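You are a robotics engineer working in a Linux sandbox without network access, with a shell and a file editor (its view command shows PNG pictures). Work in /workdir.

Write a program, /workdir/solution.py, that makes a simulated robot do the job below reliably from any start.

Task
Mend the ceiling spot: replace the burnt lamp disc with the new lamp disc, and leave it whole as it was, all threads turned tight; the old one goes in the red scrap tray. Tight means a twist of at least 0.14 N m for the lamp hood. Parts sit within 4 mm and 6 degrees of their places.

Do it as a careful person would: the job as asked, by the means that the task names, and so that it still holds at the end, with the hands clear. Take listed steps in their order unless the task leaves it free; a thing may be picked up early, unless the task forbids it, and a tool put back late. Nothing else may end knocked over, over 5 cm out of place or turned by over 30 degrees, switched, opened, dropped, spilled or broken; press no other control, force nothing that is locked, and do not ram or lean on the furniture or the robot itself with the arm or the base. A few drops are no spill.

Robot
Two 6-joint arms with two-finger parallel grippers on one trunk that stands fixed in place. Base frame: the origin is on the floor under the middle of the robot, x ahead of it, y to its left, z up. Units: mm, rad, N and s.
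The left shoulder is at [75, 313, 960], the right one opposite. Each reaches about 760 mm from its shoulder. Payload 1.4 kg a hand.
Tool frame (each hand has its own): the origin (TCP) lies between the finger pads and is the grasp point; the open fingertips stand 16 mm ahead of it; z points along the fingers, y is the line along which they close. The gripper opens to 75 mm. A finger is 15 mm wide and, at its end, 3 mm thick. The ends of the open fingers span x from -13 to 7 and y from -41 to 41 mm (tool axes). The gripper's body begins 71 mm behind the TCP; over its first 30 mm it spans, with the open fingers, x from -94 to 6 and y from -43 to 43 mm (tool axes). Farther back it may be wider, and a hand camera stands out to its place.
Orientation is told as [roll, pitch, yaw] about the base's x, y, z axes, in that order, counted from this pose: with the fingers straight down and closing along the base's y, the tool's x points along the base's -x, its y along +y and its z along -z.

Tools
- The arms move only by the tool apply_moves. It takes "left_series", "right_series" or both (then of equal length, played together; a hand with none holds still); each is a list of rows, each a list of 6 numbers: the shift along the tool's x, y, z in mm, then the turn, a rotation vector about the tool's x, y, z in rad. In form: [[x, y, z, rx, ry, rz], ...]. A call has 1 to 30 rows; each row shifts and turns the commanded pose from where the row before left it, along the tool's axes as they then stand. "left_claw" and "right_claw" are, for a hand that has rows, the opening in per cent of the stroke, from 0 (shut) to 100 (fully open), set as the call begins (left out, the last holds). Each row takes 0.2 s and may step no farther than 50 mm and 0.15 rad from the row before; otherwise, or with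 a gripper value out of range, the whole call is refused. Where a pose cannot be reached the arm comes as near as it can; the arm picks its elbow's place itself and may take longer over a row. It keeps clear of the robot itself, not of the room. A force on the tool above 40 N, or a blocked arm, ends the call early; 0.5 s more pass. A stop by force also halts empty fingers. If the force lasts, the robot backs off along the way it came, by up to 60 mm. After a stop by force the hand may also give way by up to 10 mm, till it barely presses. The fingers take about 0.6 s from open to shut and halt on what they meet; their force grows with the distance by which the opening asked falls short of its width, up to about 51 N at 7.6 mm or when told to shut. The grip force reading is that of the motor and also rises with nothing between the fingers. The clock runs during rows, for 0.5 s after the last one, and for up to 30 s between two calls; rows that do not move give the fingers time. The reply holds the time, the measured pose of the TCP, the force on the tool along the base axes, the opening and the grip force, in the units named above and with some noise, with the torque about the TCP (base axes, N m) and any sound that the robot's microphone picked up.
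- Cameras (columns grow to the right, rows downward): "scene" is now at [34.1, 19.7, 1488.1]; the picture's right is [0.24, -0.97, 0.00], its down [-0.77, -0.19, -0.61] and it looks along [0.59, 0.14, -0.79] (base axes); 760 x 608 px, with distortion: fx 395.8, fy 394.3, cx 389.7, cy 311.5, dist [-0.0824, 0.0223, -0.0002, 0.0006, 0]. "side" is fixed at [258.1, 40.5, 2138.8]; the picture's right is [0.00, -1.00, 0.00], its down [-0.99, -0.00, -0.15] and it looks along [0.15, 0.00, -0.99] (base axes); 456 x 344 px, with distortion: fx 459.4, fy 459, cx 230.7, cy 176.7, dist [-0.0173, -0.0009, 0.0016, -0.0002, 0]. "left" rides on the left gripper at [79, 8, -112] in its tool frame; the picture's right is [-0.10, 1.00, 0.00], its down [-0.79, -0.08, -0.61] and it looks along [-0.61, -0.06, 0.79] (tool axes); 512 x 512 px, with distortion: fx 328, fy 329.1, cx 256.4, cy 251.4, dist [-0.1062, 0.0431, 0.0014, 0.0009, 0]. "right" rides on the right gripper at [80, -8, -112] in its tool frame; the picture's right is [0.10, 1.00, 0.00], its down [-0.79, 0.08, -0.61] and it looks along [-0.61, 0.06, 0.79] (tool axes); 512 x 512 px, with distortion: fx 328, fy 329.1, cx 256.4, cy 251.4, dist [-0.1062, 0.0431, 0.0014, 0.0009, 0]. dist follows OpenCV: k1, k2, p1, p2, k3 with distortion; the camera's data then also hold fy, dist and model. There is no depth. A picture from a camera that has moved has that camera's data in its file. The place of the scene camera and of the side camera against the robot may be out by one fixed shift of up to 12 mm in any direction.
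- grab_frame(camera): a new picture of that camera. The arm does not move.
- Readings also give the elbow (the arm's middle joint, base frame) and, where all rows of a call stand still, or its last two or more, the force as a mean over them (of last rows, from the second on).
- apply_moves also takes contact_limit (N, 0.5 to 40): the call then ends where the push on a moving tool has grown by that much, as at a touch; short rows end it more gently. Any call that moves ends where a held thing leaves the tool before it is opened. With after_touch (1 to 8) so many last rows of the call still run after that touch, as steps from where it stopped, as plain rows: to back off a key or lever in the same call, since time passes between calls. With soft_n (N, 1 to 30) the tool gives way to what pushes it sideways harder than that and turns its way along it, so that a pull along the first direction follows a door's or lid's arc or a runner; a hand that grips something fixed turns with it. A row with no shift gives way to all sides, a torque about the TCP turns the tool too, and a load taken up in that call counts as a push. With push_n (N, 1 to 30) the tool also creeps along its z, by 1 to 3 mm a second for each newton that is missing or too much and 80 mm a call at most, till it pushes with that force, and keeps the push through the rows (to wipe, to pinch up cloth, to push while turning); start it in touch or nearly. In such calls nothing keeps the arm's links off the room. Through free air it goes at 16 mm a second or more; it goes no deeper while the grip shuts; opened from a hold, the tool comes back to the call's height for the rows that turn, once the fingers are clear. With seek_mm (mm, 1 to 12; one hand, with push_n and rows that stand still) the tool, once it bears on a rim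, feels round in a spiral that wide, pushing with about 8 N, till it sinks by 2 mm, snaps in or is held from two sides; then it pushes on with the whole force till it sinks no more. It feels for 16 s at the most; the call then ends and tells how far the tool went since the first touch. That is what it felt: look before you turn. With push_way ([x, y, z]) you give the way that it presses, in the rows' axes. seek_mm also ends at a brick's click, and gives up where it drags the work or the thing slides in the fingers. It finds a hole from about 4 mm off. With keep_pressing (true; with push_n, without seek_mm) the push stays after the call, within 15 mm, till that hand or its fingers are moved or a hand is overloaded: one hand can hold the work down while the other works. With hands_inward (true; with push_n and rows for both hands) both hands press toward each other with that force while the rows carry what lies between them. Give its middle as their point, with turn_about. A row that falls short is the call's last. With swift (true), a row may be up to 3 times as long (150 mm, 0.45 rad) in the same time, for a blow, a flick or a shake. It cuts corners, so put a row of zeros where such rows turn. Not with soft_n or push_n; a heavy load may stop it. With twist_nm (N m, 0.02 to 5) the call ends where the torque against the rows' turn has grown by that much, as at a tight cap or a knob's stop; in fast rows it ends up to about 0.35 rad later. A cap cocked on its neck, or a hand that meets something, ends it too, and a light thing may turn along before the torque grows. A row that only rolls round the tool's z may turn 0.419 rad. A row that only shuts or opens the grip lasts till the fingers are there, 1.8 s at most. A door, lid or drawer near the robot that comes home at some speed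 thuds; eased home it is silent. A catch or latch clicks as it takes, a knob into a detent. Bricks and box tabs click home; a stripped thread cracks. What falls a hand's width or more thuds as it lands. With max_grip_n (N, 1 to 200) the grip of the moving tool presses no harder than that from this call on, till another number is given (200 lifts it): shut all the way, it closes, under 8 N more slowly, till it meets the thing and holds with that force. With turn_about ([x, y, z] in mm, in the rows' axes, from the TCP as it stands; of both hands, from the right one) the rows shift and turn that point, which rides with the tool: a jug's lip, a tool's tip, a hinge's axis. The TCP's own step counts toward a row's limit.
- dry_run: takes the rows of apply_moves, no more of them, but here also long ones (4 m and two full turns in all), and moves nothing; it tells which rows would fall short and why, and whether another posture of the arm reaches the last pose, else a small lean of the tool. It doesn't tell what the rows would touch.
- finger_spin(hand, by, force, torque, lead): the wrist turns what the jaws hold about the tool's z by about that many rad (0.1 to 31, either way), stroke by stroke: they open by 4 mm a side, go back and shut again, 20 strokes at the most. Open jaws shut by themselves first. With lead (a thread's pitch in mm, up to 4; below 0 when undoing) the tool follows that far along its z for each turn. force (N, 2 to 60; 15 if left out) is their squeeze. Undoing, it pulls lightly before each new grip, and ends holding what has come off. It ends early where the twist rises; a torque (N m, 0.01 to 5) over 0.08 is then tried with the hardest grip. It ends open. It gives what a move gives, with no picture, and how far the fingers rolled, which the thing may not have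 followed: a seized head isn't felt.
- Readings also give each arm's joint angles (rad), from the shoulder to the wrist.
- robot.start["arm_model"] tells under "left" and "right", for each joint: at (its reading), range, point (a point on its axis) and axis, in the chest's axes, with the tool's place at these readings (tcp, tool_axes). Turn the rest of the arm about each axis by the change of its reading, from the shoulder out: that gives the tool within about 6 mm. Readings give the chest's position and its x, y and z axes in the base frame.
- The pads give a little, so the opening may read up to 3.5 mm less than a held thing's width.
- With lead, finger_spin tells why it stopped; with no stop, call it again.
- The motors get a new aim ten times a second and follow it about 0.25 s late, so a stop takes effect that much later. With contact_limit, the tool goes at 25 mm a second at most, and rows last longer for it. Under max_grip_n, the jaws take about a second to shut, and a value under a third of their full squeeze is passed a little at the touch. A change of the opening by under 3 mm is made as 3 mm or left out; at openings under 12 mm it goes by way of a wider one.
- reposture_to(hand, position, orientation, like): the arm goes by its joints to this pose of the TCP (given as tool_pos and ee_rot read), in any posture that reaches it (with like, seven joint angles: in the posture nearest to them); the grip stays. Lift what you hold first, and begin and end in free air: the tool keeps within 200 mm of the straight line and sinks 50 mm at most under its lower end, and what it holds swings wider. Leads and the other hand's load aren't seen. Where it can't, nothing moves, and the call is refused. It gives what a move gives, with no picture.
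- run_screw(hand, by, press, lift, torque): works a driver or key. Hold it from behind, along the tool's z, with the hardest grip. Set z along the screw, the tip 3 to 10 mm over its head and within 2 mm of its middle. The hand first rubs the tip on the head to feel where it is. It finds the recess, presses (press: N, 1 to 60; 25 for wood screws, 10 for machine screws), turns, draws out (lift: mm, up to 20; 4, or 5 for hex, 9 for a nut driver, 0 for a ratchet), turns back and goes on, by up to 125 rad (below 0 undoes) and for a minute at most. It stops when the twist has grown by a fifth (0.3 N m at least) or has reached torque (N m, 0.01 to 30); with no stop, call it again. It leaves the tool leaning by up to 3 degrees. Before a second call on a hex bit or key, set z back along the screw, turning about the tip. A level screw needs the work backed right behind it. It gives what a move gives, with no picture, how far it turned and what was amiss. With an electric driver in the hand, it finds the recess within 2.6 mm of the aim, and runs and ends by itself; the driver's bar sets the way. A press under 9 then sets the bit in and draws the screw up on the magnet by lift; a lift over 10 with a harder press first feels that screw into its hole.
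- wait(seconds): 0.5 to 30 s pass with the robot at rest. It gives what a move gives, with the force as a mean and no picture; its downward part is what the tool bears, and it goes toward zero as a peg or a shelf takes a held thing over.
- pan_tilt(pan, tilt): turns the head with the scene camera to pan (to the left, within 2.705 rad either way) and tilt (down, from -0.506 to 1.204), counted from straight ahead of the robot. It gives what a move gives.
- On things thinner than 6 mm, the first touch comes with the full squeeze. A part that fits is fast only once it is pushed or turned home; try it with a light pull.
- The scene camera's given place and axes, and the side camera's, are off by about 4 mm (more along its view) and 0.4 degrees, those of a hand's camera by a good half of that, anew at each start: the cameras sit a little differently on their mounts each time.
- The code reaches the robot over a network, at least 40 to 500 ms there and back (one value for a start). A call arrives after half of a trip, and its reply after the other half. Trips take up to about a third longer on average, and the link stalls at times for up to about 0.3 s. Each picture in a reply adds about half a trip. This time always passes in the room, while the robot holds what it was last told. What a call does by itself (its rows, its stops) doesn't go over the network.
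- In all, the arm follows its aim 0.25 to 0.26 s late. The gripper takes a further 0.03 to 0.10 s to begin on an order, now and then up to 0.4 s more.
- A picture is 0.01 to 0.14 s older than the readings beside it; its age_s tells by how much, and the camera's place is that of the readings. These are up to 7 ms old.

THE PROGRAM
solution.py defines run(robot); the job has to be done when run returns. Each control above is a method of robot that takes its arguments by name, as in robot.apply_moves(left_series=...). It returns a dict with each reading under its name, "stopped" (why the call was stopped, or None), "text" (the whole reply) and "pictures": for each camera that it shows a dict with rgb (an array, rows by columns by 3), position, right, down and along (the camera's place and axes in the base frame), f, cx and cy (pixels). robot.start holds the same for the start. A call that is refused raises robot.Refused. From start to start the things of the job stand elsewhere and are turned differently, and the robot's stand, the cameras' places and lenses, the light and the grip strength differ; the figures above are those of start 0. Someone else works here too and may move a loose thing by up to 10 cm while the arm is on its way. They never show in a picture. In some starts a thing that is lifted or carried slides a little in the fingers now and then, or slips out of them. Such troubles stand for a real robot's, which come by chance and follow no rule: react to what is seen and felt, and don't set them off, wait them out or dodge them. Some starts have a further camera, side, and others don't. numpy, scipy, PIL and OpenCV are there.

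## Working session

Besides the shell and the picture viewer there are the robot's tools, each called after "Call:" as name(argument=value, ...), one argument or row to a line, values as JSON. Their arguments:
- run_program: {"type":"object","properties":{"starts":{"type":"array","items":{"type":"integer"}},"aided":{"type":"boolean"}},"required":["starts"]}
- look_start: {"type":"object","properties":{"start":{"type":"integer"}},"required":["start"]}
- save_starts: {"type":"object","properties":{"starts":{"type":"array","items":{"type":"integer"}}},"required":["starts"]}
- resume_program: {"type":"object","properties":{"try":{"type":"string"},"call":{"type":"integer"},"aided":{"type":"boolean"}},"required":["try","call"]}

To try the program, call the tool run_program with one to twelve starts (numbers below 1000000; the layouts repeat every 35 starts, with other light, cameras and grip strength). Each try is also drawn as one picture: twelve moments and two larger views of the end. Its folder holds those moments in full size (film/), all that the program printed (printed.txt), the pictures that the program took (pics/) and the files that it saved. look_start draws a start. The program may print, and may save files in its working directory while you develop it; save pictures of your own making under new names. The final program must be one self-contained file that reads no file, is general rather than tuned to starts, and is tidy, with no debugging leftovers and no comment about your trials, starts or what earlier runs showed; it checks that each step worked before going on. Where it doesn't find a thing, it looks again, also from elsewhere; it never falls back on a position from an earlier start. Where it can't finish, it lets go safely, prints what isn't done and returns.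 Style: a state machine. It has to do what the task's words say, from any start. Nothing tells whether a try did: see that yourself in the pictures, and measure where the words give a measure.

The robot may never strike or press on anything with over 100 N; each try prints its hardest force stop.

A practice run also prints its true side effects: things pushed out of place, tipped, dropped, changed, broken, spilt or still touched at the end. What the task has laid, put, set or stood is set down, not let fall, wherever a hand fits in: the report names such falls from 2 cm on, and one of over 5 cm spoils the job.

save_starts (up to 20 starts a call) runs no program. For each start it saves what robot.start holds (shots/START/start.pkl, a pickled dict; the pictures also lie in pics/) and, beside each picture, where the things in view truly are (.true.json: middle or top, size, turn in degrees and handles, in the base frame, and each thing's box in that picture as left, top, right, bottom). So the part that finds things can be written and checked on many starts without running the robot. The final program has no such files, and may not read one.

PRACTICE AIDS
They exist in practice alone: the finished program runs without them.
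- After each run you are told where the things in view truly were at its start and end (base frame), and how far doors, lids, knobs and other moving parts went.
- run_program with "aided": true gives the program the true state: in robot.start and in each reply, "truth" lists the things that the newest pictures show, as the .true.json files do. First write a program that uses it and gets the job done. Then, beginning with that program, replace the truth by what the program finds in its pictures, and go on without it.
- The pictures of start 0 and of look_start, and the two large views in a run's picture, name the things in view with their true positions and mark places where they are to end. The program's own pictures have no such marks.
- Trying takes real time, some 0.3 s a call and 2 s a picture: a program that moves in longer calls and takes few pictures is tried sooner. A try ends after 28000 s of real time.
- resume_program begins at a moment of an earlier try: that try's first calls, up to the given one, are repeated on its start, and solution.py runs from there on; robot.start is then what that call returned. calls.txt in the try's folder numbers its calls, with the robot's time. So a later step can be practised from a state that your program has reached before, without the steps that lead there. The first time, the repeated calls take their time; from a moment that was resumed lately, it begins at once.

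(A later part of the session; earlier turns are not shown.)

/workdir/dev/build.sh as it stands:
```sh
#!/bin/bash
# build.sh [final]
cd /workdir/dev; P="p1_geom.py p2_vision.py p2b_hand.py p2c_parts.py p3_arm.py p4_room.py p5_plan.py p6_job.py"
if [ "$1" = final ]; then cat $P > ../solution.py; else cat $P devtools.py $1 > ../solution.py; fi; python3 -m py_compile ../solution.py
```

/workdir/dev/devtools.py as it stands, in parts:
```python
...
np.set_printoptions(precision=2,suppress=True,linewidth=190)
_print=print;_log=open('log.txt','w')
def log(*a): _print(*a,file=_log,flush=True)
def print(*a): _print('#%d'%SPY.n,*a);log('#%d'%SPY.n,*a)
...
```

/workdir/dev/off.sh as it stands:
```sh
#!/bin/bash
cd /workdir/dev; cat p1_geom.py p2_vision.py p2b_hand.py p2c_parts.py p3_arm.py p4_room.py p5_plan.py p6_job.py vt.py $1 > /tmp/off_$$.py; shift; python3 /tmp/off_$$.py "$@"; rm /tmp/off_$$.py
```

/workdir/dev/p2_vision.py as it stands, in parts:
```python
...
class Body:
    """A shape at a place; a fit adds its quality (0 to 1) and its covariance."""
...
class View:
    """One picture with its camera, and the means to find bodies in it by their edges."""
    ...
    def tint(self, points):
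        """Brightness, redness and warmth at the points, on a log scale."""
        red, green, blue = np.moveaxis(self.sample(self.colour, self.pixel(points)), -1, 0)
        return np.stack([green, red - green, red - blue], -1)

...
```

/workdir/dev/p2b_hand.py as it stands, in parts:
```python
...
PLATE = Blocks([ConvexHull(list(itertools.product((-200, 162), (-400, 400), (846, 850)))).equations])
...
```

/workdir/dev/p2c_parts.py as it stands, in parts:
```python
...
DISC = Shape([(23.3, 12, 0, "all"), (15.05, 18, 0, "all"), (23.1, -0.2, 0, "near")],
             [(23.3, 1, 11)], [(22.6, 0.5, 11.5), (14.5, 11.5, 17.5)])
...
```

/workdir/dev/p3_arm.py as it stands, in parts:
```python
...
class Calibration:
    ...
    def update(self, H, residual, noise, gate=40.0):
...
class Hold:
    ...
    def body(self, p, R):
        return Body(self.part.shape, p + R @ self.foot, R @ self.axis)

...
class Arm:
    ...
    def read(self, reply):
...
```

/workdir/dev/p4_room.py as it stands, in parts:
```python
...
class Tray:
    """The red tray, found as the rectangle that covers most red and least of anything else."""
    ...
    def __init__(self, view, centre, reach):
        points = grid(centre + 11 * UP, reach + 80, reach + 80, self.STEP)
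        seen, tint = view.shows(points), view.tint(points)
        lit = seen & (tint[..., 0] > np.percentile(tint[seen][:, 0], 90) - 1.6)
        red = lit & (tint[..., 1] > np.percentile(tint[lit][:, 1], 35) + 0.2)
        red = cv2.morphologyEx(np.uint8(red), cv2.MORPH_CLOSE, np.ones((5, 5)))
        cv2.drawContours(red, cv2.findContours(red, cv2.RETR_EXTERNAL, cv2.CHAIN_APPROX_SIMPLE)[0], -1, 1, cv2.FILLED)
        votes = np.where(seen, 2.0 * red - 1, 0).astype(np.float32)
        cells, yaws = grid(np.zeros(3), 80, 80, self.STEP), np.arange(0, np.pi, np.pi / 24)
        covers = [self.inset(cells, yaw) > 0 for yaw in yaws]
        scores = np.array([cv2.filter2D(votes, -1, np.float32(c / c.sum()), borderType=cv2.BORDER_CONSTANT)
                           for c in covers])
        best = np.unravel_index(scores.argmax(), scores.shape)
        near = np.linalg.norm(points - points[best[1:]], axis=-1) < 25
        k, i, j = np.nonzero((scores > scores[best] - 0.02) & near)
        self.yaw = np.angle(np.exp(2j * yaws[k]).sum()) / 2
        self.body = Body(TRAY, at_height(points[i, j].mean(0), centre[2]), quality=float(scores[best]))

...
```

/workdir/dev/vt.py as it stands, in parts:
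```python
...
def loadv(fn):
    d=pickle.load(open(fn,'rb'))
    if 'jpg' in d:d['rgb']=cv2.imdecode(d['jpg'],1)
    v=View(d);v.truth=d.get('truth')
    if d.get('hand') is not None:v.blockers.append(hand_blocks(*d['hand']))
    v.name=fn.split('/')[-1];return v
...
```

```bash
cd /workdir; cut -c1-230 runs/022_start1/log.txt
```

```text
== survey 0 t=0
    T 4 base 350 112 769 y-92 t0 | new disc 260 262 749 y-88 t0 | frosted lens 350 112 830 y-92 t0 | louvre 350 112 841 y-92 t0 | hood 350 112 817 y-92 t0 | red scrap tray 474 -7 744 y-45 t0 | scrap tray 474 -7 751 y-45 t0
      search 4 ( [430.  60. 740.] 430 )  -> B[358.3 120.2 739.5] ax[-0.1  0. ] q0.86 
      search 4 ( [430.  60. 740.] 430 )  -> B[268.8 267.6 739.5] ax[-0. -0.] q0.59 
      tray__init__ 4   -> None B[486.9   2.1 740. ] ax[0. 0.] q1.00 yaw -44
== learn_arm 4 t=5
no pickle Can't pickle <class '<run_path>.Job'>: import of module '<run_path>' failed
  sweep 4 (hood base[358. 120. 780.])  -> (0.50 left 0.26 -0.54 -1.84 0.76) 
      find 6 calibrate r45 B[351.5 106.1 743.8] ax[-1.8  2.2] q0.76 d [ -6.8 -14.    3.8]
      find 8 calibrate r20 B[346.8 115.3 738.4] ax[0.1 0.7] q0.71 d [-0.8 -1.  -0.4]
      find 10 calibrate r20 B[346.7 116.6 737.9] ax[ 0.3 -0.5] q0.72 d [ 1.3  0.4 -0.9]
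      find 12 calibrate r20 B[344.8 116.  739.8] ax[ 0.1 -0. ] q0.80 d [-0.9  0.4  0.3]
      find 14 calibrate r20 B[343.4 113.8 740.2] ax[-0.2  0.5] q0.84 d [-2.2 -1.9 -0.2]
      find 16 calibrate r20 B[346.5 113.8 742.8] ax[-0.1 -0.2] q0.79 d [-0.5  1.1 -0. ]
      find 18 calibrate r20 B[345.5 111.8 743.3] ax[-0.1  0.4] q0.82 d [-1.4 -0.5  0.2]
      find 20 calibrate r20 B[345.6 110.8 743.4] ax[0.2 0.1] q0.76 d [-0.4 -0.8  0.6]
      find 22 calibrate r20 B[346.2 112.2 742.4] ax[-0.2 -0.2] q0.70 d [ 0.4  1.1 -0.5]
  calibrate 22 (left B[358.3 120.2 740. ] ax[0. 0.] q0.00 12 4)  -> None [ -2.   3.  -7.  31. -12.  -1.   0.  -0.   0.   7.   5.   0.] [-1.72 -0.87  0.87] [345.29 111.84 742.07] band [ 5. 15. 10. 12.  9.  8.]
== survey 22 t=34
      find 25 find_spot r22 B[356.9 119.5 742.1] ax[0.1 0. ] q0.78 d [11.6  7.6 -0. ]
      find 25 find_things r10 B[261.1 264.  739.5] ax[-0. -0.] q0.58 d [-7.7 -3.6 -0.5]
      tray__init__ 25   -> None B[474.   -5.2 742.1] ax[0. 0.] q1.00 yaw -45
== unscrew 25 t=39
no pickle Can't pickle <class '<run_path>.Job'>: import of module '<run_path>' failed
  sweep 25 (hood base[345. 112. 783.])  -> (-0.00 left 0.26 -0.58 -1.88 0.72) 
      find 27 see_base r22 B[346.  112.5 742. ] ax[0. 0.] q0.71 d [ 0.7  0.7 -0.1]
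      find 29 see_base r6 B[345.9 111.5 742.3] ax[ 0. -0.] q0.72 d [-0.1 -1.1  0.3]
      find 31 see_base r6 B[346.2 111.5 742.3] ax[-0.   0.1] q0.75 d [0.3 0.1 0.2]
    steer 31   -> None miss [-0.16  0.11 -0.24]
      find 33 see_base r7 B[345.8 110.8 742.5] ax[-0.   0.3] q0.72 d [-0.3 -0.7  0.4]
    steer 34   -> None miss [0.94 0.2  1.64]
    claw 35 (0)  -> None gap 56.8
  lean_on 36 (left 22)  -> 22 [-1.38  0.03 12.54]
  turn_hood 37   -> False yaw -1.62/-1.58 press 22 F[ 0.2  0.6 19.8] T-0.21
  turn_hood 38   -> False yaw 0.69/0.72 press 10 F[-1.6 -0.7 12. ] T-0.05
    claw 40 (75.00)  -> None gap 75.1
    T 42 base 350 111 769 y-90 t0 | frosted lens 350 111 830 y-90 t0 | louvre 350 111 841 y-90 t0 | hood 350 111 818 y52 t0
      find 42 see_base r7 B[346.1 109.4 742.7] ax[-0.   0.3] q0.72 d [ 0.2 -1.4  0.6]
    steer 45   -> None miss [-0.46  0.39 -1.08]
    claw 46 (0)  -> None gap 57.1
  turn_hood 47   -> False yaw 0.70/0.72 press 10 F[-1.9  2.5  7.8] T-0.03
    claw 49 (75.00)  -> None gap 75.1
    T 51 frosted lens 351 111 830 y-90 t0 | louvre 351 111 841 y-90 t0 | hood 350 111 818 y-158 t0
      find 51 see_base r7 B[346.1 109.  742.8] ax[0.  0.3] q0.73 d [ 0.1 -0.4  0.7]
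    steer 51   -> None miss [-0.05  0.86  1.19]
    claw 52 (0)  -> None gap 56.8
  turn_hood 53   -> False yaw 0.70/0.72 press 10 F[-2.8  3.3 10.4] T-0.06
    claw 55 (75.00)  -> None gap 74.8
    T 57 base 351 110 769 y-90 t0 | frosted lens 351 110 830 y-90 t0 | louvre 351 110 841 y-90 t0 | hood 351 110 819 y-10 t0
      find 57 see_base r7 B[346.3 108.9 742.7] ax[-0.   0.3] q0.73 d [ 0.2 -0.1  0.6]
    steer 57   -> None miss [-0.24  0.34  0.5 ]
    claw 58 (0)  -> None gap 56.8
  turn_hood 59   -> False yaw 0.70/0.72 press 10 F[-1.7  2.8  9. ] T-0.07
    claw 61 (75.00)  -> None gap 74.5
    T 63 frosted lens 351 109 830 y-90 t0 | louvre 351 109 841 y-90 t0 | hood 351 110 819 y139 t0
      find 63 see_base r7 B[346.4 108.7 742.8] ax[0.1 0.3] q0.73 d [ 0.1 -0.2  0.8]
    steer 63   -> None miss [-0.76 -0.06  0.95]
    claw 64 (0)  -> None gap 57.1
  turn_hood 65   -> False yaw 0.71/0.72 press 10 F[-2.7  2.3 10.6] T-0.06
    claw 67 (75.00)  -> None gap 75.1
    T 69 hood 351 110 820 y-71 t0
      find 69 see_base r7 B[346.6 108.3 742.8] ax[0.1 0.3] q0.73 d [ 0.1 -0.4  0.8]
    steer 69   -> None miss [-1.16  0.03 -0.12]
    claw 70 (0)  -> None gap 56.5
  turn_hood 71   -> False yaw 0.70/0.72 press 10 F[-2.8  2.5 10.4] T-0.02
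    claw 73 (75.00)  -> None gap 74.5
    T 75 base 351 109 769 y-90 t0 | frosted lens 351 108 830 y-90 t0 | louvre 351 108 841 y-90 t0 | hood 351 109 821 y78 t0
      find 75 see_base r7 B[346.1 108.  742.7] ax[0.  0.3] q0.73 d [-0.4 -0.4  0.7]
    steer 75   -> None miss [-0.03  0.6  -0.28]
    claw 76 (0)  -> None gap 56.8
  turn_hood 77   -> False yaw 0.70/0.72 press 10 F[-1.9  2.4  9.8] T-0.04
    claw 79 (75.00)  -> None gap 74.8
    T 81 base 351 109 769 y-89 t0 | frosted lens 351 107 830 y-89 t0 | louvre 351 107 841 y-89 t0 | hood 351 109 821 y-133 t0
      find 81 see_base r7 B[346.6 107.8 743.1] ax[0.1 0.4] q0.74 d [ 0.4 -0.2  1. ]
    steer 81   -> None miss [-0.57 -0.74  0.45]
    claw 82 (0)  -> None gap 57.1
  turn_hood 83   -> False yaw 0.70/0.72 press 10 F[-1.9  1.8 10.5] T-0.08
    claw 85 (75.00)  -> None gap 75.1
== survey 87 t=179
    T 90 hood 351 109 821 y16 t0
      find 90 find_spot r22 B[346.3 108.7 741.7] ax[0. 0.] q0.75 d [-0.3  0.9 -0.4]
      find 90 find_things r10 B[256.9 258.5 741.6] ax[-0. -0.] q0.59 d [-4.2 -5.5 -0.5]
      tray__init__ 90   -> None B[474.8  -6.1 742.1] ax[0. 0.] q1.00 yaw -44
== take_off 90 t=183
no pickle Can't pickle <class '<run_path>.Job'>: import of module '<run_path>' failed
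  carry 90 (hood base[347. 108. 787.] None)  -> (0.40 left 0.26 -0.59 -0.19 table[364. 240. 742.]) 
      find 92 see_base r22 B[346.  108.1 742.1] ax[0.2 0. ] q0.71 d [-0.5  0.3  0.1]
      find 94 see_base r6 B[345.8 108.  742.6] ax[ 0.1 -0.1] q0.74 d [-0.2 -0.   0.5]
      find 96 see_base r6 B[345.9 108.  742.5] ax[ 0.1 -0.1] q0.73 d [ 0.1 -0.1  0.4]
    steer 96   -> None miss [ 0.94 -0.04  0.37]
    claw 97 (0)  -> None gap 57.1
    T 98 hood 351 109 822 y16 t0
      find 98 see_base r5 B[346.3 108.7 742.6] ax[0.2 0.5] q0.72 d [0.3 0.7 0.5]
    T 100 frosted lens 351 108 830 y-90 t0 | louvre 351 108 841 y-90 t0 | hood 350 110 828 y16 t1
      find 100 see_hold r10 B[344.6 110.  793.4] ax[1.3 0.1] q0.69 d [-0.1 -0.5  0.3]
    see_hold 100   ->  [12.25 -0.16 53.5 ] [-26.33   0.72 -96.47] gap 57.1
      find 100 pick r8 B[346.1 108.7 742.9] ax[-0.2  0.3] q0.83 d [-0.1  0.  -3.2]
    T 103 reflector 351 109 816 y-90 t0 | frosted lens 351 109 830 y-90 t0 | louvre 351 109 841 y-90 t0 | hood 367 241 800 y39 t0 | burnt disc 351 109 801 y-89 t0
      find 103 see_hold r10 B[361.3 240.8 765.3] ax[ 0.9 -0.2] q0.68 d [ 0.9  0.1 -0.4]
    see_hold 103   ->  [11.47  0.11 54.11] [-26.13   0.61 -96.52] gap 57.1
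  touch_down 105   -> None [ 0.42  0.94 -0.62] F[-0.2  0.8  3.3]
    claw 106 (75.00)  -> None gap 75.1
== survey 107 t=209
    T 110 hood 368 241 776 y39 t0
      find 110 find_spot r22 B[348.3 107.7 741.8] ax[-0.1  0. ] q0.73 d [ 2.  -1.  -0.3]
      find 110 find_things r10 B[362.1 239.1 741.5] ax[-0.1 -0. ] q0.89 d [-2.3 -1.8 -0.6]
      find 110 find_things r10 B[254.7 259.3 742. ] ax[-0.  0.] q0.57 d [-2.2  0.7 -0.1]
      tray__init__ 110   -> None B[472.7  -5.2 742.1] ax[0. 0.] q1.00 yaw -44
== take_off 110 t=213
no pickle Can't pickle <class '<run_path>.Job'>: import of module '<run_path>' failed
  carry 110 (reflector base[346. 109. 806.] None)  -> (0.42 left 0.26 -0.59 -0.31 table[508. 156. 742.]) 
      find 112 see_base r22 B[346.  108.8 742.7] ax[-0.4  0.1] q0.77 d [-0.2  0.2  0.6]
      find 114 see_base r6 B[345.7 107.8 742.9] ax[-0.5  0.2] q0.78 d [-0.3 -1.   0.9]
      find 116 see_base r6 B[345.9 108.  742.9] ax[-0.7  0. ] q0.77 d [0.3 0.2 0.8]
    steer 116   -> None miss [0.4  0.5  0.04]
    claw 117 (0)  -> None gap 45.5
    T 118 reflector 351 110 816 y-90 t0 | frosted lens 351 110 830 y-90 t0
      find 118 see_base r5 B[346.2 108.  742.8] ax[-0.3  0.6] q0.71 d [ 0.3 -0.   0.8]
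    T 120 reflector 348 111 822 y-90 t1 | frosted lens 349 111 837 y-90 t1 | louvre 348 110 847 y-90 t1 | burnt disc 350 109 801 y-90 t0
      find 120 see_hold r10 B[342.5 110.7 813.2] ax[ 1.  -0.9] q0.88 d [-0.5  0.9  0.3]
    see_hold 120   ->  [ 2.93  0.46 19.46] [-26.02  -0.15 -96.56] gap 45.5
      find 120 pick r8 B[346.  108.6 742.8] ax[-0.5  0.7] q0.74 d [-0.2  0.6 -3.3]
    T 123 reflector 516 156 775 y-73 t2 | frosted lens 514 156 789 y-73 t2 | louvre 514 156 800 y-73 t2 | carton 834 212 805 y-55 t0
      find 123 see_hold r10 B[510.7 155.7 766.1] ax[-4.2  1.1] q0.82 d [ 2.6 -1.  -3.4]
    see_hold 123   ->  [ 1.15  0.26 23.49] [-21.58  -0.16 -97.64] gap 45.5
  touch_down 125   -> None [ 3.17 -1.59  1.45] F[-0.3 -0.2  0.8]
    claw 126 (75.00)  -> None gap 74.5
== survey 127 t=237
    T 130 reflector 516 155 752 y-73 t0 | frosted lens 516 155 766 y-73 t0 | louvre 515 155 777 y-73 t0
      find 130 find_spot r22 B[345.8 108.7 741.9] ax[-0.  0.] q0.66 d [-0.4  0.7 -0.2]
      find 130 find_things r10 B[362.3 238.4 741.8] ax[-0. -0.] q0.89 d [ 0.2 -0.8 -0.3]
      find 130 find_things r10 B[509.4 154.9 741.8] ax[-0. -0.] q0.93 d [-1.7  0.4 -0.3]
      find 130 find_things r10 B[256.3 260.1 742.2] ax[0. 0.] q0.60 d [1.7 0.9 0.1]
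      tray__init__ 130   -> None B[473.3  -6.  742.1] ax[0. 0.] q1.00 yaw -44
== take_off 130 t=241
no pickle Can't pickle <class '<run_path>.Job'>: import of module '<run_path>' failed
  carry 130 (burnt dis base[346. 108. 794.] tray[473.  -6. 746.])  -> (0.42 left 0.26 -0.59 -0.04 tray[473.  -6. 746.]) 
      find 132 see_base r22 B[346.8 109.  741.9] ax[-0.4  0.2] q0.74 d [ 0.6  1.1 -0.2]
      find 134 see_base r6 B[346.4 108.2 742.2] ax[-0.3  0.2] q0.72 d [-0.4 -0.8  0.1]
    steer 136   -> None miss [-0.36 -0.11 -0.11]
    claw 137 (0)  -> None gap 45.2
    T 138 burnt disc 351 109 801 y-90 t0
      find 138 see_base r5 B[346.2 108.3 741.9] ax[-0.2  0.2] q0.68 d [-0.2  0.1 -0.2]
    T 140 burnt disc 349 110 810 y-90 t0
      find 140 see_hold r10 B[344.4 109.3 802.3] ax[-0.3  0.6] q0.72 d [-0.4 -0.1  0.3]
    see_hold 140   ->  [ 2.61  0.4  18.09] [-24.61   0.11 -96.92] gap 45.2
      find 140 pick r8 B[345.8 108.5 742.7] ax[-0.5  0.9] q0.76 d [-0.4  0.1 -3.3]
    T 143 burnt disc 480 -6 796 y-58 t1
      find 143 see_hold r10 B[474.7  -7.  792.1] ax[ 0.4 -0.2] q0.70 d [-0.  -0.5  0.6]
    see_hold 143   ->  [ 2.46 -0.1  17.5 ] [-25.33   0.09 -96.74] gap 45.2
      tray__init__ 143   -> None B[497.3  16.7 742.1] ax[0. 0.] q0.10 yaw -45
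#143 Trouble in take_off: the tray is not where it was
== recover 143 t=259
no pickle Can't pickle <class '<run_path>.Job'>: import of module '<run_path>' failed
== give_up 143 t=259
no pickle Can't pickle <class '<run_path>.Job'>: import of module '<run_path>' failed
#143 Not done.
#143 end clock 259 pics 42 cpu 9
```

```bash
cd /workdir/dev; python3 - <<'E'
s=open('devtools.py').read()
s=s.replace("_print=print;","import types;_m=types.ModuleType(__name__);_m.__dict__.update(globals());sys.modules[__name__]=_m\n_print=print;")
open('devtools.py','w').write(s)
E
cat > t8.py <<'E'
v=loadv('../runs/022_start1/v143.pkl');cv2.imwrite('/tmp/z.png',cv2.resize(v.rgb[::-1,::-1,::-1],None,fx=1.5,fy=1.5))
E
./off.sh t8.py
```

```text
(no output)
```

View /tmp/z.png

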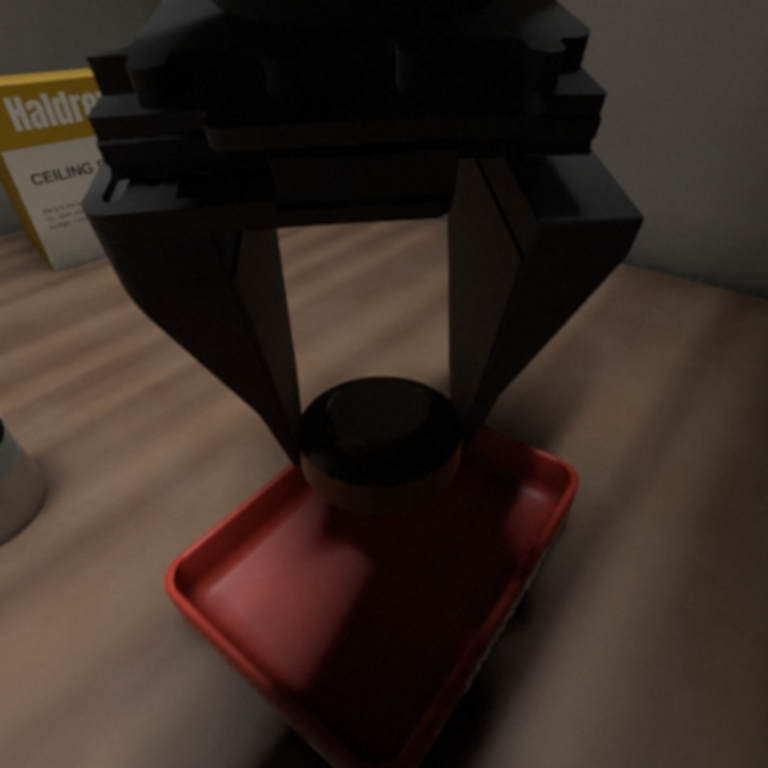

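```bash
cd /workdir/dev; python3 - <<'E'
s=open('p4_room.py').read()
s=s.replace('''        lit = seen & (tint[..., 0] > np.percentile(tint[seen][:, 0], 90) - 1.6)
        red = lit & (tint[..., 1] > np.percentile(tint[lit][:, 1], 35) + 0.2)
''','''        red = seen & (tint[..., 1] > np.percentile(tint[seen][:, 1], 35) + 0.22)
''')
s=s.replace("        red = seen & (tint[..., 1] > np.percentile(tint[seen][:, 1], 35) + 0.22)","        lit = seen & (tint[..., 0] >= np.percentile(tint[seen][:, 0], 60))\n        red = seen & (tint[..., 1] > np.median(tint[lit][:, 1]) + 0.2)")
open('p4_room.py','w').write(s)
E
cat > t8.py <<'E'
v=loadv('../runs/022_start1/v143.pkl');v.blockers.append(Body(DISC,[474.7,-7,792.1]));t=Tray(v,np.array([473.3,-6,742.1]),30);print(t.body.foot,t.body.quality,t.yaw)
for s in [0, 3, 5, 8, 11, 14, 17, 20, 25, 30, 32]:
    d=pickle.load(open(f'../runs/021_start{s}/scene.pkl','rb'));T={t['name']:t for t in d['truth']};v=View(d);v.blockers=[PLATE];t=Tray(v,np.array([430,60,740]),360);print(s,t.body.foot-T['red scrap tray']['top'],t.body.quality)
E
./off.sh t8.py; ./build.sh
```

```text
[470.8  -8.  742.1] 0.6880837082862854 -0.7853981633974484
0 [10.33 -3.28 -4.  ] 1.0
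3 [ 3.76  7.88 -4.  ] 1.0
5 [-0.35  4.96 -4.  ] 1.0
8 [ 7.73  0.19 -4.  ] 1.0
11 [ 6.75  7.21 -4.  ] 1.0
14 [ 0.52 14.67 -4.  ] 0.9985058307647705
17 [-2.87 -8.   -4.  ] 0.997758686542511
20 [ 1.34  9.37 -4.  ] 0.9962977170944214
25 [14.33  8.91 -4.  ] 0.9992595911026001
30 [ 5.    6.97 -4.  ] 1.0
32 [14.47  1.47 -4.  ] 1.0
```

Call:
run_program(
  starts=[1,0,2,30],
  aided=true,
)

```text
start 1: the program ran to its end; ended at 774 s after 524 calls; force stops 0; side effects: spot hood is still touched; picture: runs/023_start1/film.png
truly, at the start (base frame, mm): spot lamp base middle [350.0, 112.0, 769.0], turned -92.0 degrees; new lamp disc middle [260.0, 262.0, 749.0], turned -88.0 degrees; frosted lens middle [350.0, 112.0, 830.0], turned -92.0 degrees; louvre middle [350.0, 112.0, 841.0], turned -92.0 degrees; lamp hood middle [350.0, 112.0, 817.0], turned -92.0 degrees; red scrap tray top [474.0, -7.0, 744.0], turned -45.0 degrees; leaflet middle [468.0, 379.0, 873.0], turned -27.0 degrees; scrap tray middle [474.0, -7.0, 751.0], turned -45.0 degrees
truly, at the end (base frame, mm): spot lamp base middle [353.0, 108.0, 769.0], turned -88.0 degrees; new lamp disc middle [353.0, 108.0, 801.0], turned -52.0 degrees; frosted lens middle [354.0, 108.0, 830.0], turned -90.0 degrees; louvre middle [353.0, 108.0, 841.0], turned -90.0 degrees; lamp hood middle [353.0, 108.0, 820.0], turned -2.0 degrees; burnt lamp disc middle [479.0, -7.0, 753.0], turned -57.0 degrees; red scrap tray top [474.0, -7.0, 744.0], turned -45.0 degrees; scrap tray middle [474.0, -7.0, 751.0], turned -45.0 degrees; leaflet middle [468.0, 379.0, 873.0], turned -27.0 degrees
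#303 Trouble in tighten: the left arm was stopped: stopped in row 15 (left hand): the torque grew by the amount asked; the commanded pose is now the measured one
#324 Trouble in tighten: the left arm was stopped: stopped in row 3 (left hand): the torque grew by the amount asked; the commanded pose is now the measured one
#342 Trouble in tighten: the left arm was stopped: stopped in row 9 (left hand): the torque grew by the amount asked; the commanded pose is now the measured one
#358 Trouble in tighten: the left arm was stopped: stopped in row 14 (left hand): the torque grew by the amount asked; the commanded pose is now the measured one
#374 Trouble in tighten: the left arm was stopped: stopped in row 3 (left hand): the torque grew by the amount asked; the commanded pose is now the measured one
#390 Trouble in tighten: the left arm was stopped: stopped in row 11 (left hand): the torque grew by the amount asked; the commanded pose is now the measured one
#405 Trouble in tighten: the left arm was stopped: stopped in row 17 (left hand): the torque grew by the amount asked; the commanded pose is now the measured one
#422 Trouble in tighten: the left arm was stopped: stopped in row 3 (left hand): the torque grew by the amount asked; the commanded pose is now the measured one
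#442 Trouble in tighten: the left arm was stopped: stopped in row 3 (left hand): the torque grew by the amount asked; the commanded pose is now the measured one
#457 Trouble in tighten: the left arm was stopped: stopped in row 4 (left hand): the torque grew by the amount asked; the commanded pose is now the measured one
#473 Trouble in tighten: the left arm was stopped: stopped in row 3 (left hand): the torque grew by the amount asked; the commanded pose is now the measured one
#492 Trouble in tighten: the left arm was stopped: stopped in row 3 (left hand): the torque grew by the amount asked; the commanded pose is now the measured one
#509 Trouble in tighten: the left arm was stopped: stopped in row 19 (left hand): the torque grew by the amount asked; the commanded pose is now the measured one
#524 Trouble in tighten: the left arm was stopped: stopped in row 4 (left hand): the torque grew by the amount asked; the commanded pose is now the measured one
#524 Not done.
#524 end clock 774 pics 151 cpu 25

start 0: the program ran to its end; ended at 346 s after 189 calls; force stops 0; side effects: spot burnt is still touched; spot burnt does not stay where it was left; picture: runs/023_start0/film.png
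truly, at the start (base frame, mm): spot lamp base middle [477.0, 114.0, 769.0], turned 31.0 degrees; new lamp disc middle [326.0, 23.0, 749.0], turned 172.0 degrees; frosted lens middle [477.0, 114.0, 830.0], turned 31.0 degrees; louvre middle [477.0, 114.0, 841.0], turned 31.0 degrees; lamp hood middle [477.0, 114.0, 817.0], turned 31.0 degrees; red scrap tray top [544.0, -148.0, 744.0], turned -45.0 degrees; press top middle [163.0, 530.0, 750.0], turned -45.0 degrees; riser pipe middle [110.0, 470.0, 770.0], turned -45.0 degrees; leaflet middle [183.0, 749.0, 873.0], turned -45.0 degrees; pump body middle [-13.0, 550.0, 769.0], turned -45.0 degrees; scrap tray middle [544.0, -148.0, 751.0], turned -45.0 degrees; leaflet middle [586.0, 344.0, 873.0], turned -52.0 degrees
truly, at the end (base frame, mm): spot lamp base middle [474.0, 112.0, 769.0], turned 38.0 degrees; new lamp disc middle [326.0, 23.0, 749.0], turned 172.0 degrees; reflector middle [441.0, -8.0, 752.0], turned 24.0 degrees; frosted lens middle [441.0, -8.0, 766.0], turned 25.0 degrees; louvre middle [441.0, -8.0, 777.0], turned 25.0 degrees; lamp hood middle [345.0, 140.0, 776.0], turned 135.0 degrees; burnt lamp disc middle [554.0, -152.0, 794.0], turned 20.0 degrees; red scrap tray top [544.0, -148.0, 744.0], turned -45.0 degrees; scrap tray middle [544.0, -148.0, 751.0], turned -45.0 degrees; riser pipe middle [110.0, 470.0, 770.0], turned -45.0 degrees; press top middle [163.0, 530.0, 750.0], turned -45.0 degrees; leaflet middle [586.0, 344.0, 873.0], turned -52.0 degrees; pump body middle [-13.0, 550.0, 769.0], turned -45.0 degrees; leaflet middle [183.0, 749.0, 873.0], turned -45.0 degrees; lamp carton middle [905.0, 71.0, 805.0], turned -55.0 degrees
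#144 Trouble in take_off: the spot is not where it was
#151 Trouble in take_off: the spot is not where it was
#158 Trouble in take_off: the spot is not where it was
#165 Trouble in take_off: the spot is not where it was
#172 Trouble in take_off: the spot is not where it was
#189 Trouble in take_off: the tray is not where it was
#189 Not done.
#189 end clock 345 pics 57 cpu 14

start 2: the program ran to its end; ended at 923 s after 539 calls; force stops 0; side effects: spot hood is still touched; picture: runs/023_start2/film.png
truly, at the start (base frame, mm): spot lamp base middle [437.0, -9.0, 769.0], turned -53.0 degrees; new lamp disc middle [433.0, 181.0, 749.0], turned -98.0 degrees; frosted lens middle [437.0, -9.0, 830.0], turned -53.0 degrees; louvre middle [437.0, -9.0, 841.0], turned -53.0 degrees; lamp hood middle [437.0, -9.0, 817.0], turned -53.0 degrees; red scrap tray top [583.0, 75.0, 744.0], turned 90.0 degrees; spout middle [170.0, 379.0, 754.0], turned -5.0 degrees; scrap tray middle [583.0, 75.0, 751.0], turned 90.0 degrees
truly, at the end (base frame, mm): spot lamp base middle [433.0, -9.0, 769.0], turned -46.0 degrees; new lamp disc middle [433.0, -8.0, 801.0], turned -119.0 degrees; frosted lens middle [432.0, -8.0, 831.0], turned -48.0 degrees; louvre middle [432.0, -8.0, 841.0], turned -52.0 degrees; lamp hood middle [433.0, -9.0, 821.0], turned -175.0 degrees; burnt lamp disc middle [584.0, 72.0, 753.0], turned -30.0 degrees; red scrap tray top [583.0, 75.0, 744.0], turned 90.0 degrees; scrap tray middle [583.0, 75.0, 751.0], turned 90.0 degrees; leaflet middle [707.0, 277.0, 873.0], turned -38.0 degrees
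#313 Trouble in tighten: the left arm was stopped: stopped in row 4 (left hand): the torque grew by the amount asked; the commanded pose is now the measured one
#331 Trouble in tighten: the left arm was stopped: stopped in row 9 (left hand): the torque grew by the amount asked; the commanded pose is now the measured one
#345 Trouble in tighten: the left arm was stopped: stopped in row 8 (left hand): the torque grew by the amount asked; the commanded pose is now the measured one
#363 Trouble in tighten: the left arm was stopped: stopped in row 10 (left hand): the torque grew by the amount asked; the commanded pose is now the measured one
#378 Trouble in tighten: the left arm was stopped: stopped in row 4 (left hand): the torque grew by the amount asked; the commanded pose is now the measured one
#395 Trouble in tighten: the left arm was stopped: stopped in row 11 (left hand): the torque grew by the amount asked; the commanded pose is now the measured one
#411 Trouble in tighten: the left arm was stopped: stopped in row 3 (left hand): the torque grew by the amount asked; the commanded pose is now the measured one
#427 Trouble in tighten: the left arm was stopped: stopped in row 14 (left hand): the torque grew by the amount asked; the commanded pose is now the measured one
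#442 Trouble in tighten: the left arm was stopped: stopped in row 3 (left hand): the torque grew by the amount asked; the commanded pose is now the measured one
#460 Trouble in tighten: the left arm was stopped: stopped in row 5 (left hand): the torque grew by the amount asked; the commanded pose is now the measured one
#480 Trouble in tighten: the left arm was stopped: stopped in row 4 (left hand): the torque grew by the amount asked; the commanded pose is now the measured one
#501 Trouble in tighten: the left arm was stopped: stopped in row 15 (left hand): the torque grew by the amount asked; the commanded pose is now the measured one
#523 Trouble in tighten: the left arm was stopped: stopped in row 10 (left hand): the torque grew by the amount asked; the commanded pose is now the measured one
#539 Trouble in tighten: the left arm was stopped: stopped in row 4 (left hand): the torque grew by the amount asked; the commanded pose is now the measured one
#539 Not done.
#539 end clock 923 pics 148 cpu 25

start 30: the program ran to its end; ended at 893 s after 545 calls; force stops 0; side effects: spot hood is still touched; picture: runs/023_start30/film.png
truly, at the start (base frame, mm): spot lamp base middle [517.0, -108.0, 769.0], turned -81.0 degrees; new lamp disc middle [291.0, 271.0, 749.0], turned -130.0 degrees; frosted lens middle [517.0, -108.0, 830.0], turned -81.0 degrees; louvre middle [517.0, -108.0, 841.0], turned -81.0 degrees; lamp hood middle [517.0, -108.0, 817.0], turned -81.0 degrees; red scrap tray top [376.0, 67.0, 744.0], turned 56.0 degrees; scrap tray middle [376.0, 67.0, 751.0], turned 56.0 degrees; leaflet middle [594.0, 238.0, 873.0], turned -35.0 degrees
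truly, at the end (base frame, mm): spot lamp base middle [515.0, -110.0, 769.0], turned -73.0 degrees; new lamp disc middle [516.0, -109.0, 801.0], turned -172.0 degrees; frosted lens middle [517.0, -109.0, 831.0], turned -74.0 degrees; louvre middle [517.0, -109.0, 841.0], turned -75.0 degrees; lamp hood middle [515.0, -110.0, 821.0], turned 155.0 degrees; burnt lamp disc middle [381.0, 65.0, 753.0], turned -86.0 degrees; red scrap tray top [376.0, 67.0, 744.0], turned 56.0 degrees; scrap tray middle [376.0, 67.0, 751.0], turned 56.0 degrees; press top middle [162.0, 530.0, 750.0], turned -45.0 degrees; leaflet middle [594.0, 238.0, 873.0], turned -35.0 degrees; pump body middle [-13.0, 550.0, 769.0], turned -45.0 degrees; leaflet middle [183.0, 749.0, 873.0], turned -45.0 degrees; lamp carton middle [905.0, 71.0, 805.0], turned -55.0 degrees
#300 Trouble in tighten: the right arm was stopped: stopped in row 5 (right hand): the torque grew by the amount asked; the commanded pose is now the measured one
#322 Trouble in tighten: the right arm was stopped: stopped in row 5 (right hand): the torque grew by the amount asked; the commanded pose is now the measured one
#348 Trouble in tighten: the right arm was stopped: stopped in row 23 (right hand): the torque grew by the amount asked; the commanded pose is now the measured one
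#364 Trouble in tighten: the right arm was stopped: stopped in row 4 (right hand): the torque grew by the amount asked; the commanded pose is now the measured one
#386 Trouble in tighten: the right arm was stopped: stopped in row 10 (right hand): the torque grew by the amount asked; the commanded pose is now the measured one
#404 Trouble in tighten: the right arm was stopped: stopped in row 7 (right hand): the torque grew by the amount asked; the commanded pose is now the measured one
#420 Trouble in tighten: the right arm was stopped: stopped in row 11 (right hand): the torque grew by the amount asked; the commanded pose is now the measured one
#440 Trouble in tighten: the right arm was stopped: stopped in row 4 (right hand): the torque grew by the amount asked; the commanded pose is now the measured one
#455 Trouble in tighten: the right arm was stopped: stopped in row 11 (right hand): the torque grew by the amount asked; the commanded pose is now the measured one
#473 Trouble in tighten: the right arm was stopped: stopped in row 3 (right hand): the torque grew by the amount asked; the commanded pose is now the measured one
#490 Trouble in tighten: the right arm was stopped: stopped in row 5 (right hand): the torque grew by the amount asked; the commanded pose is now the measured one
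#510 Trouble in tighten: the right arm was stopped: stopped in row 3 (right hand): the torque grew by the amount asked; the commanded pose is now the measured one
#528 Trouble in tighten: the right arm was stopped: stopped in row 4 (right hand): the torque grew by the amount asked; the commanded pose is now the measured one
#545 Trouble in tighten: the right arm was stopped: stopped in row 4 (right hand): the torque grew by the amount asked; the commanded pose is now the measured one
#545 Not done.
#545 end clock 893 pics 154 cpu 25
```

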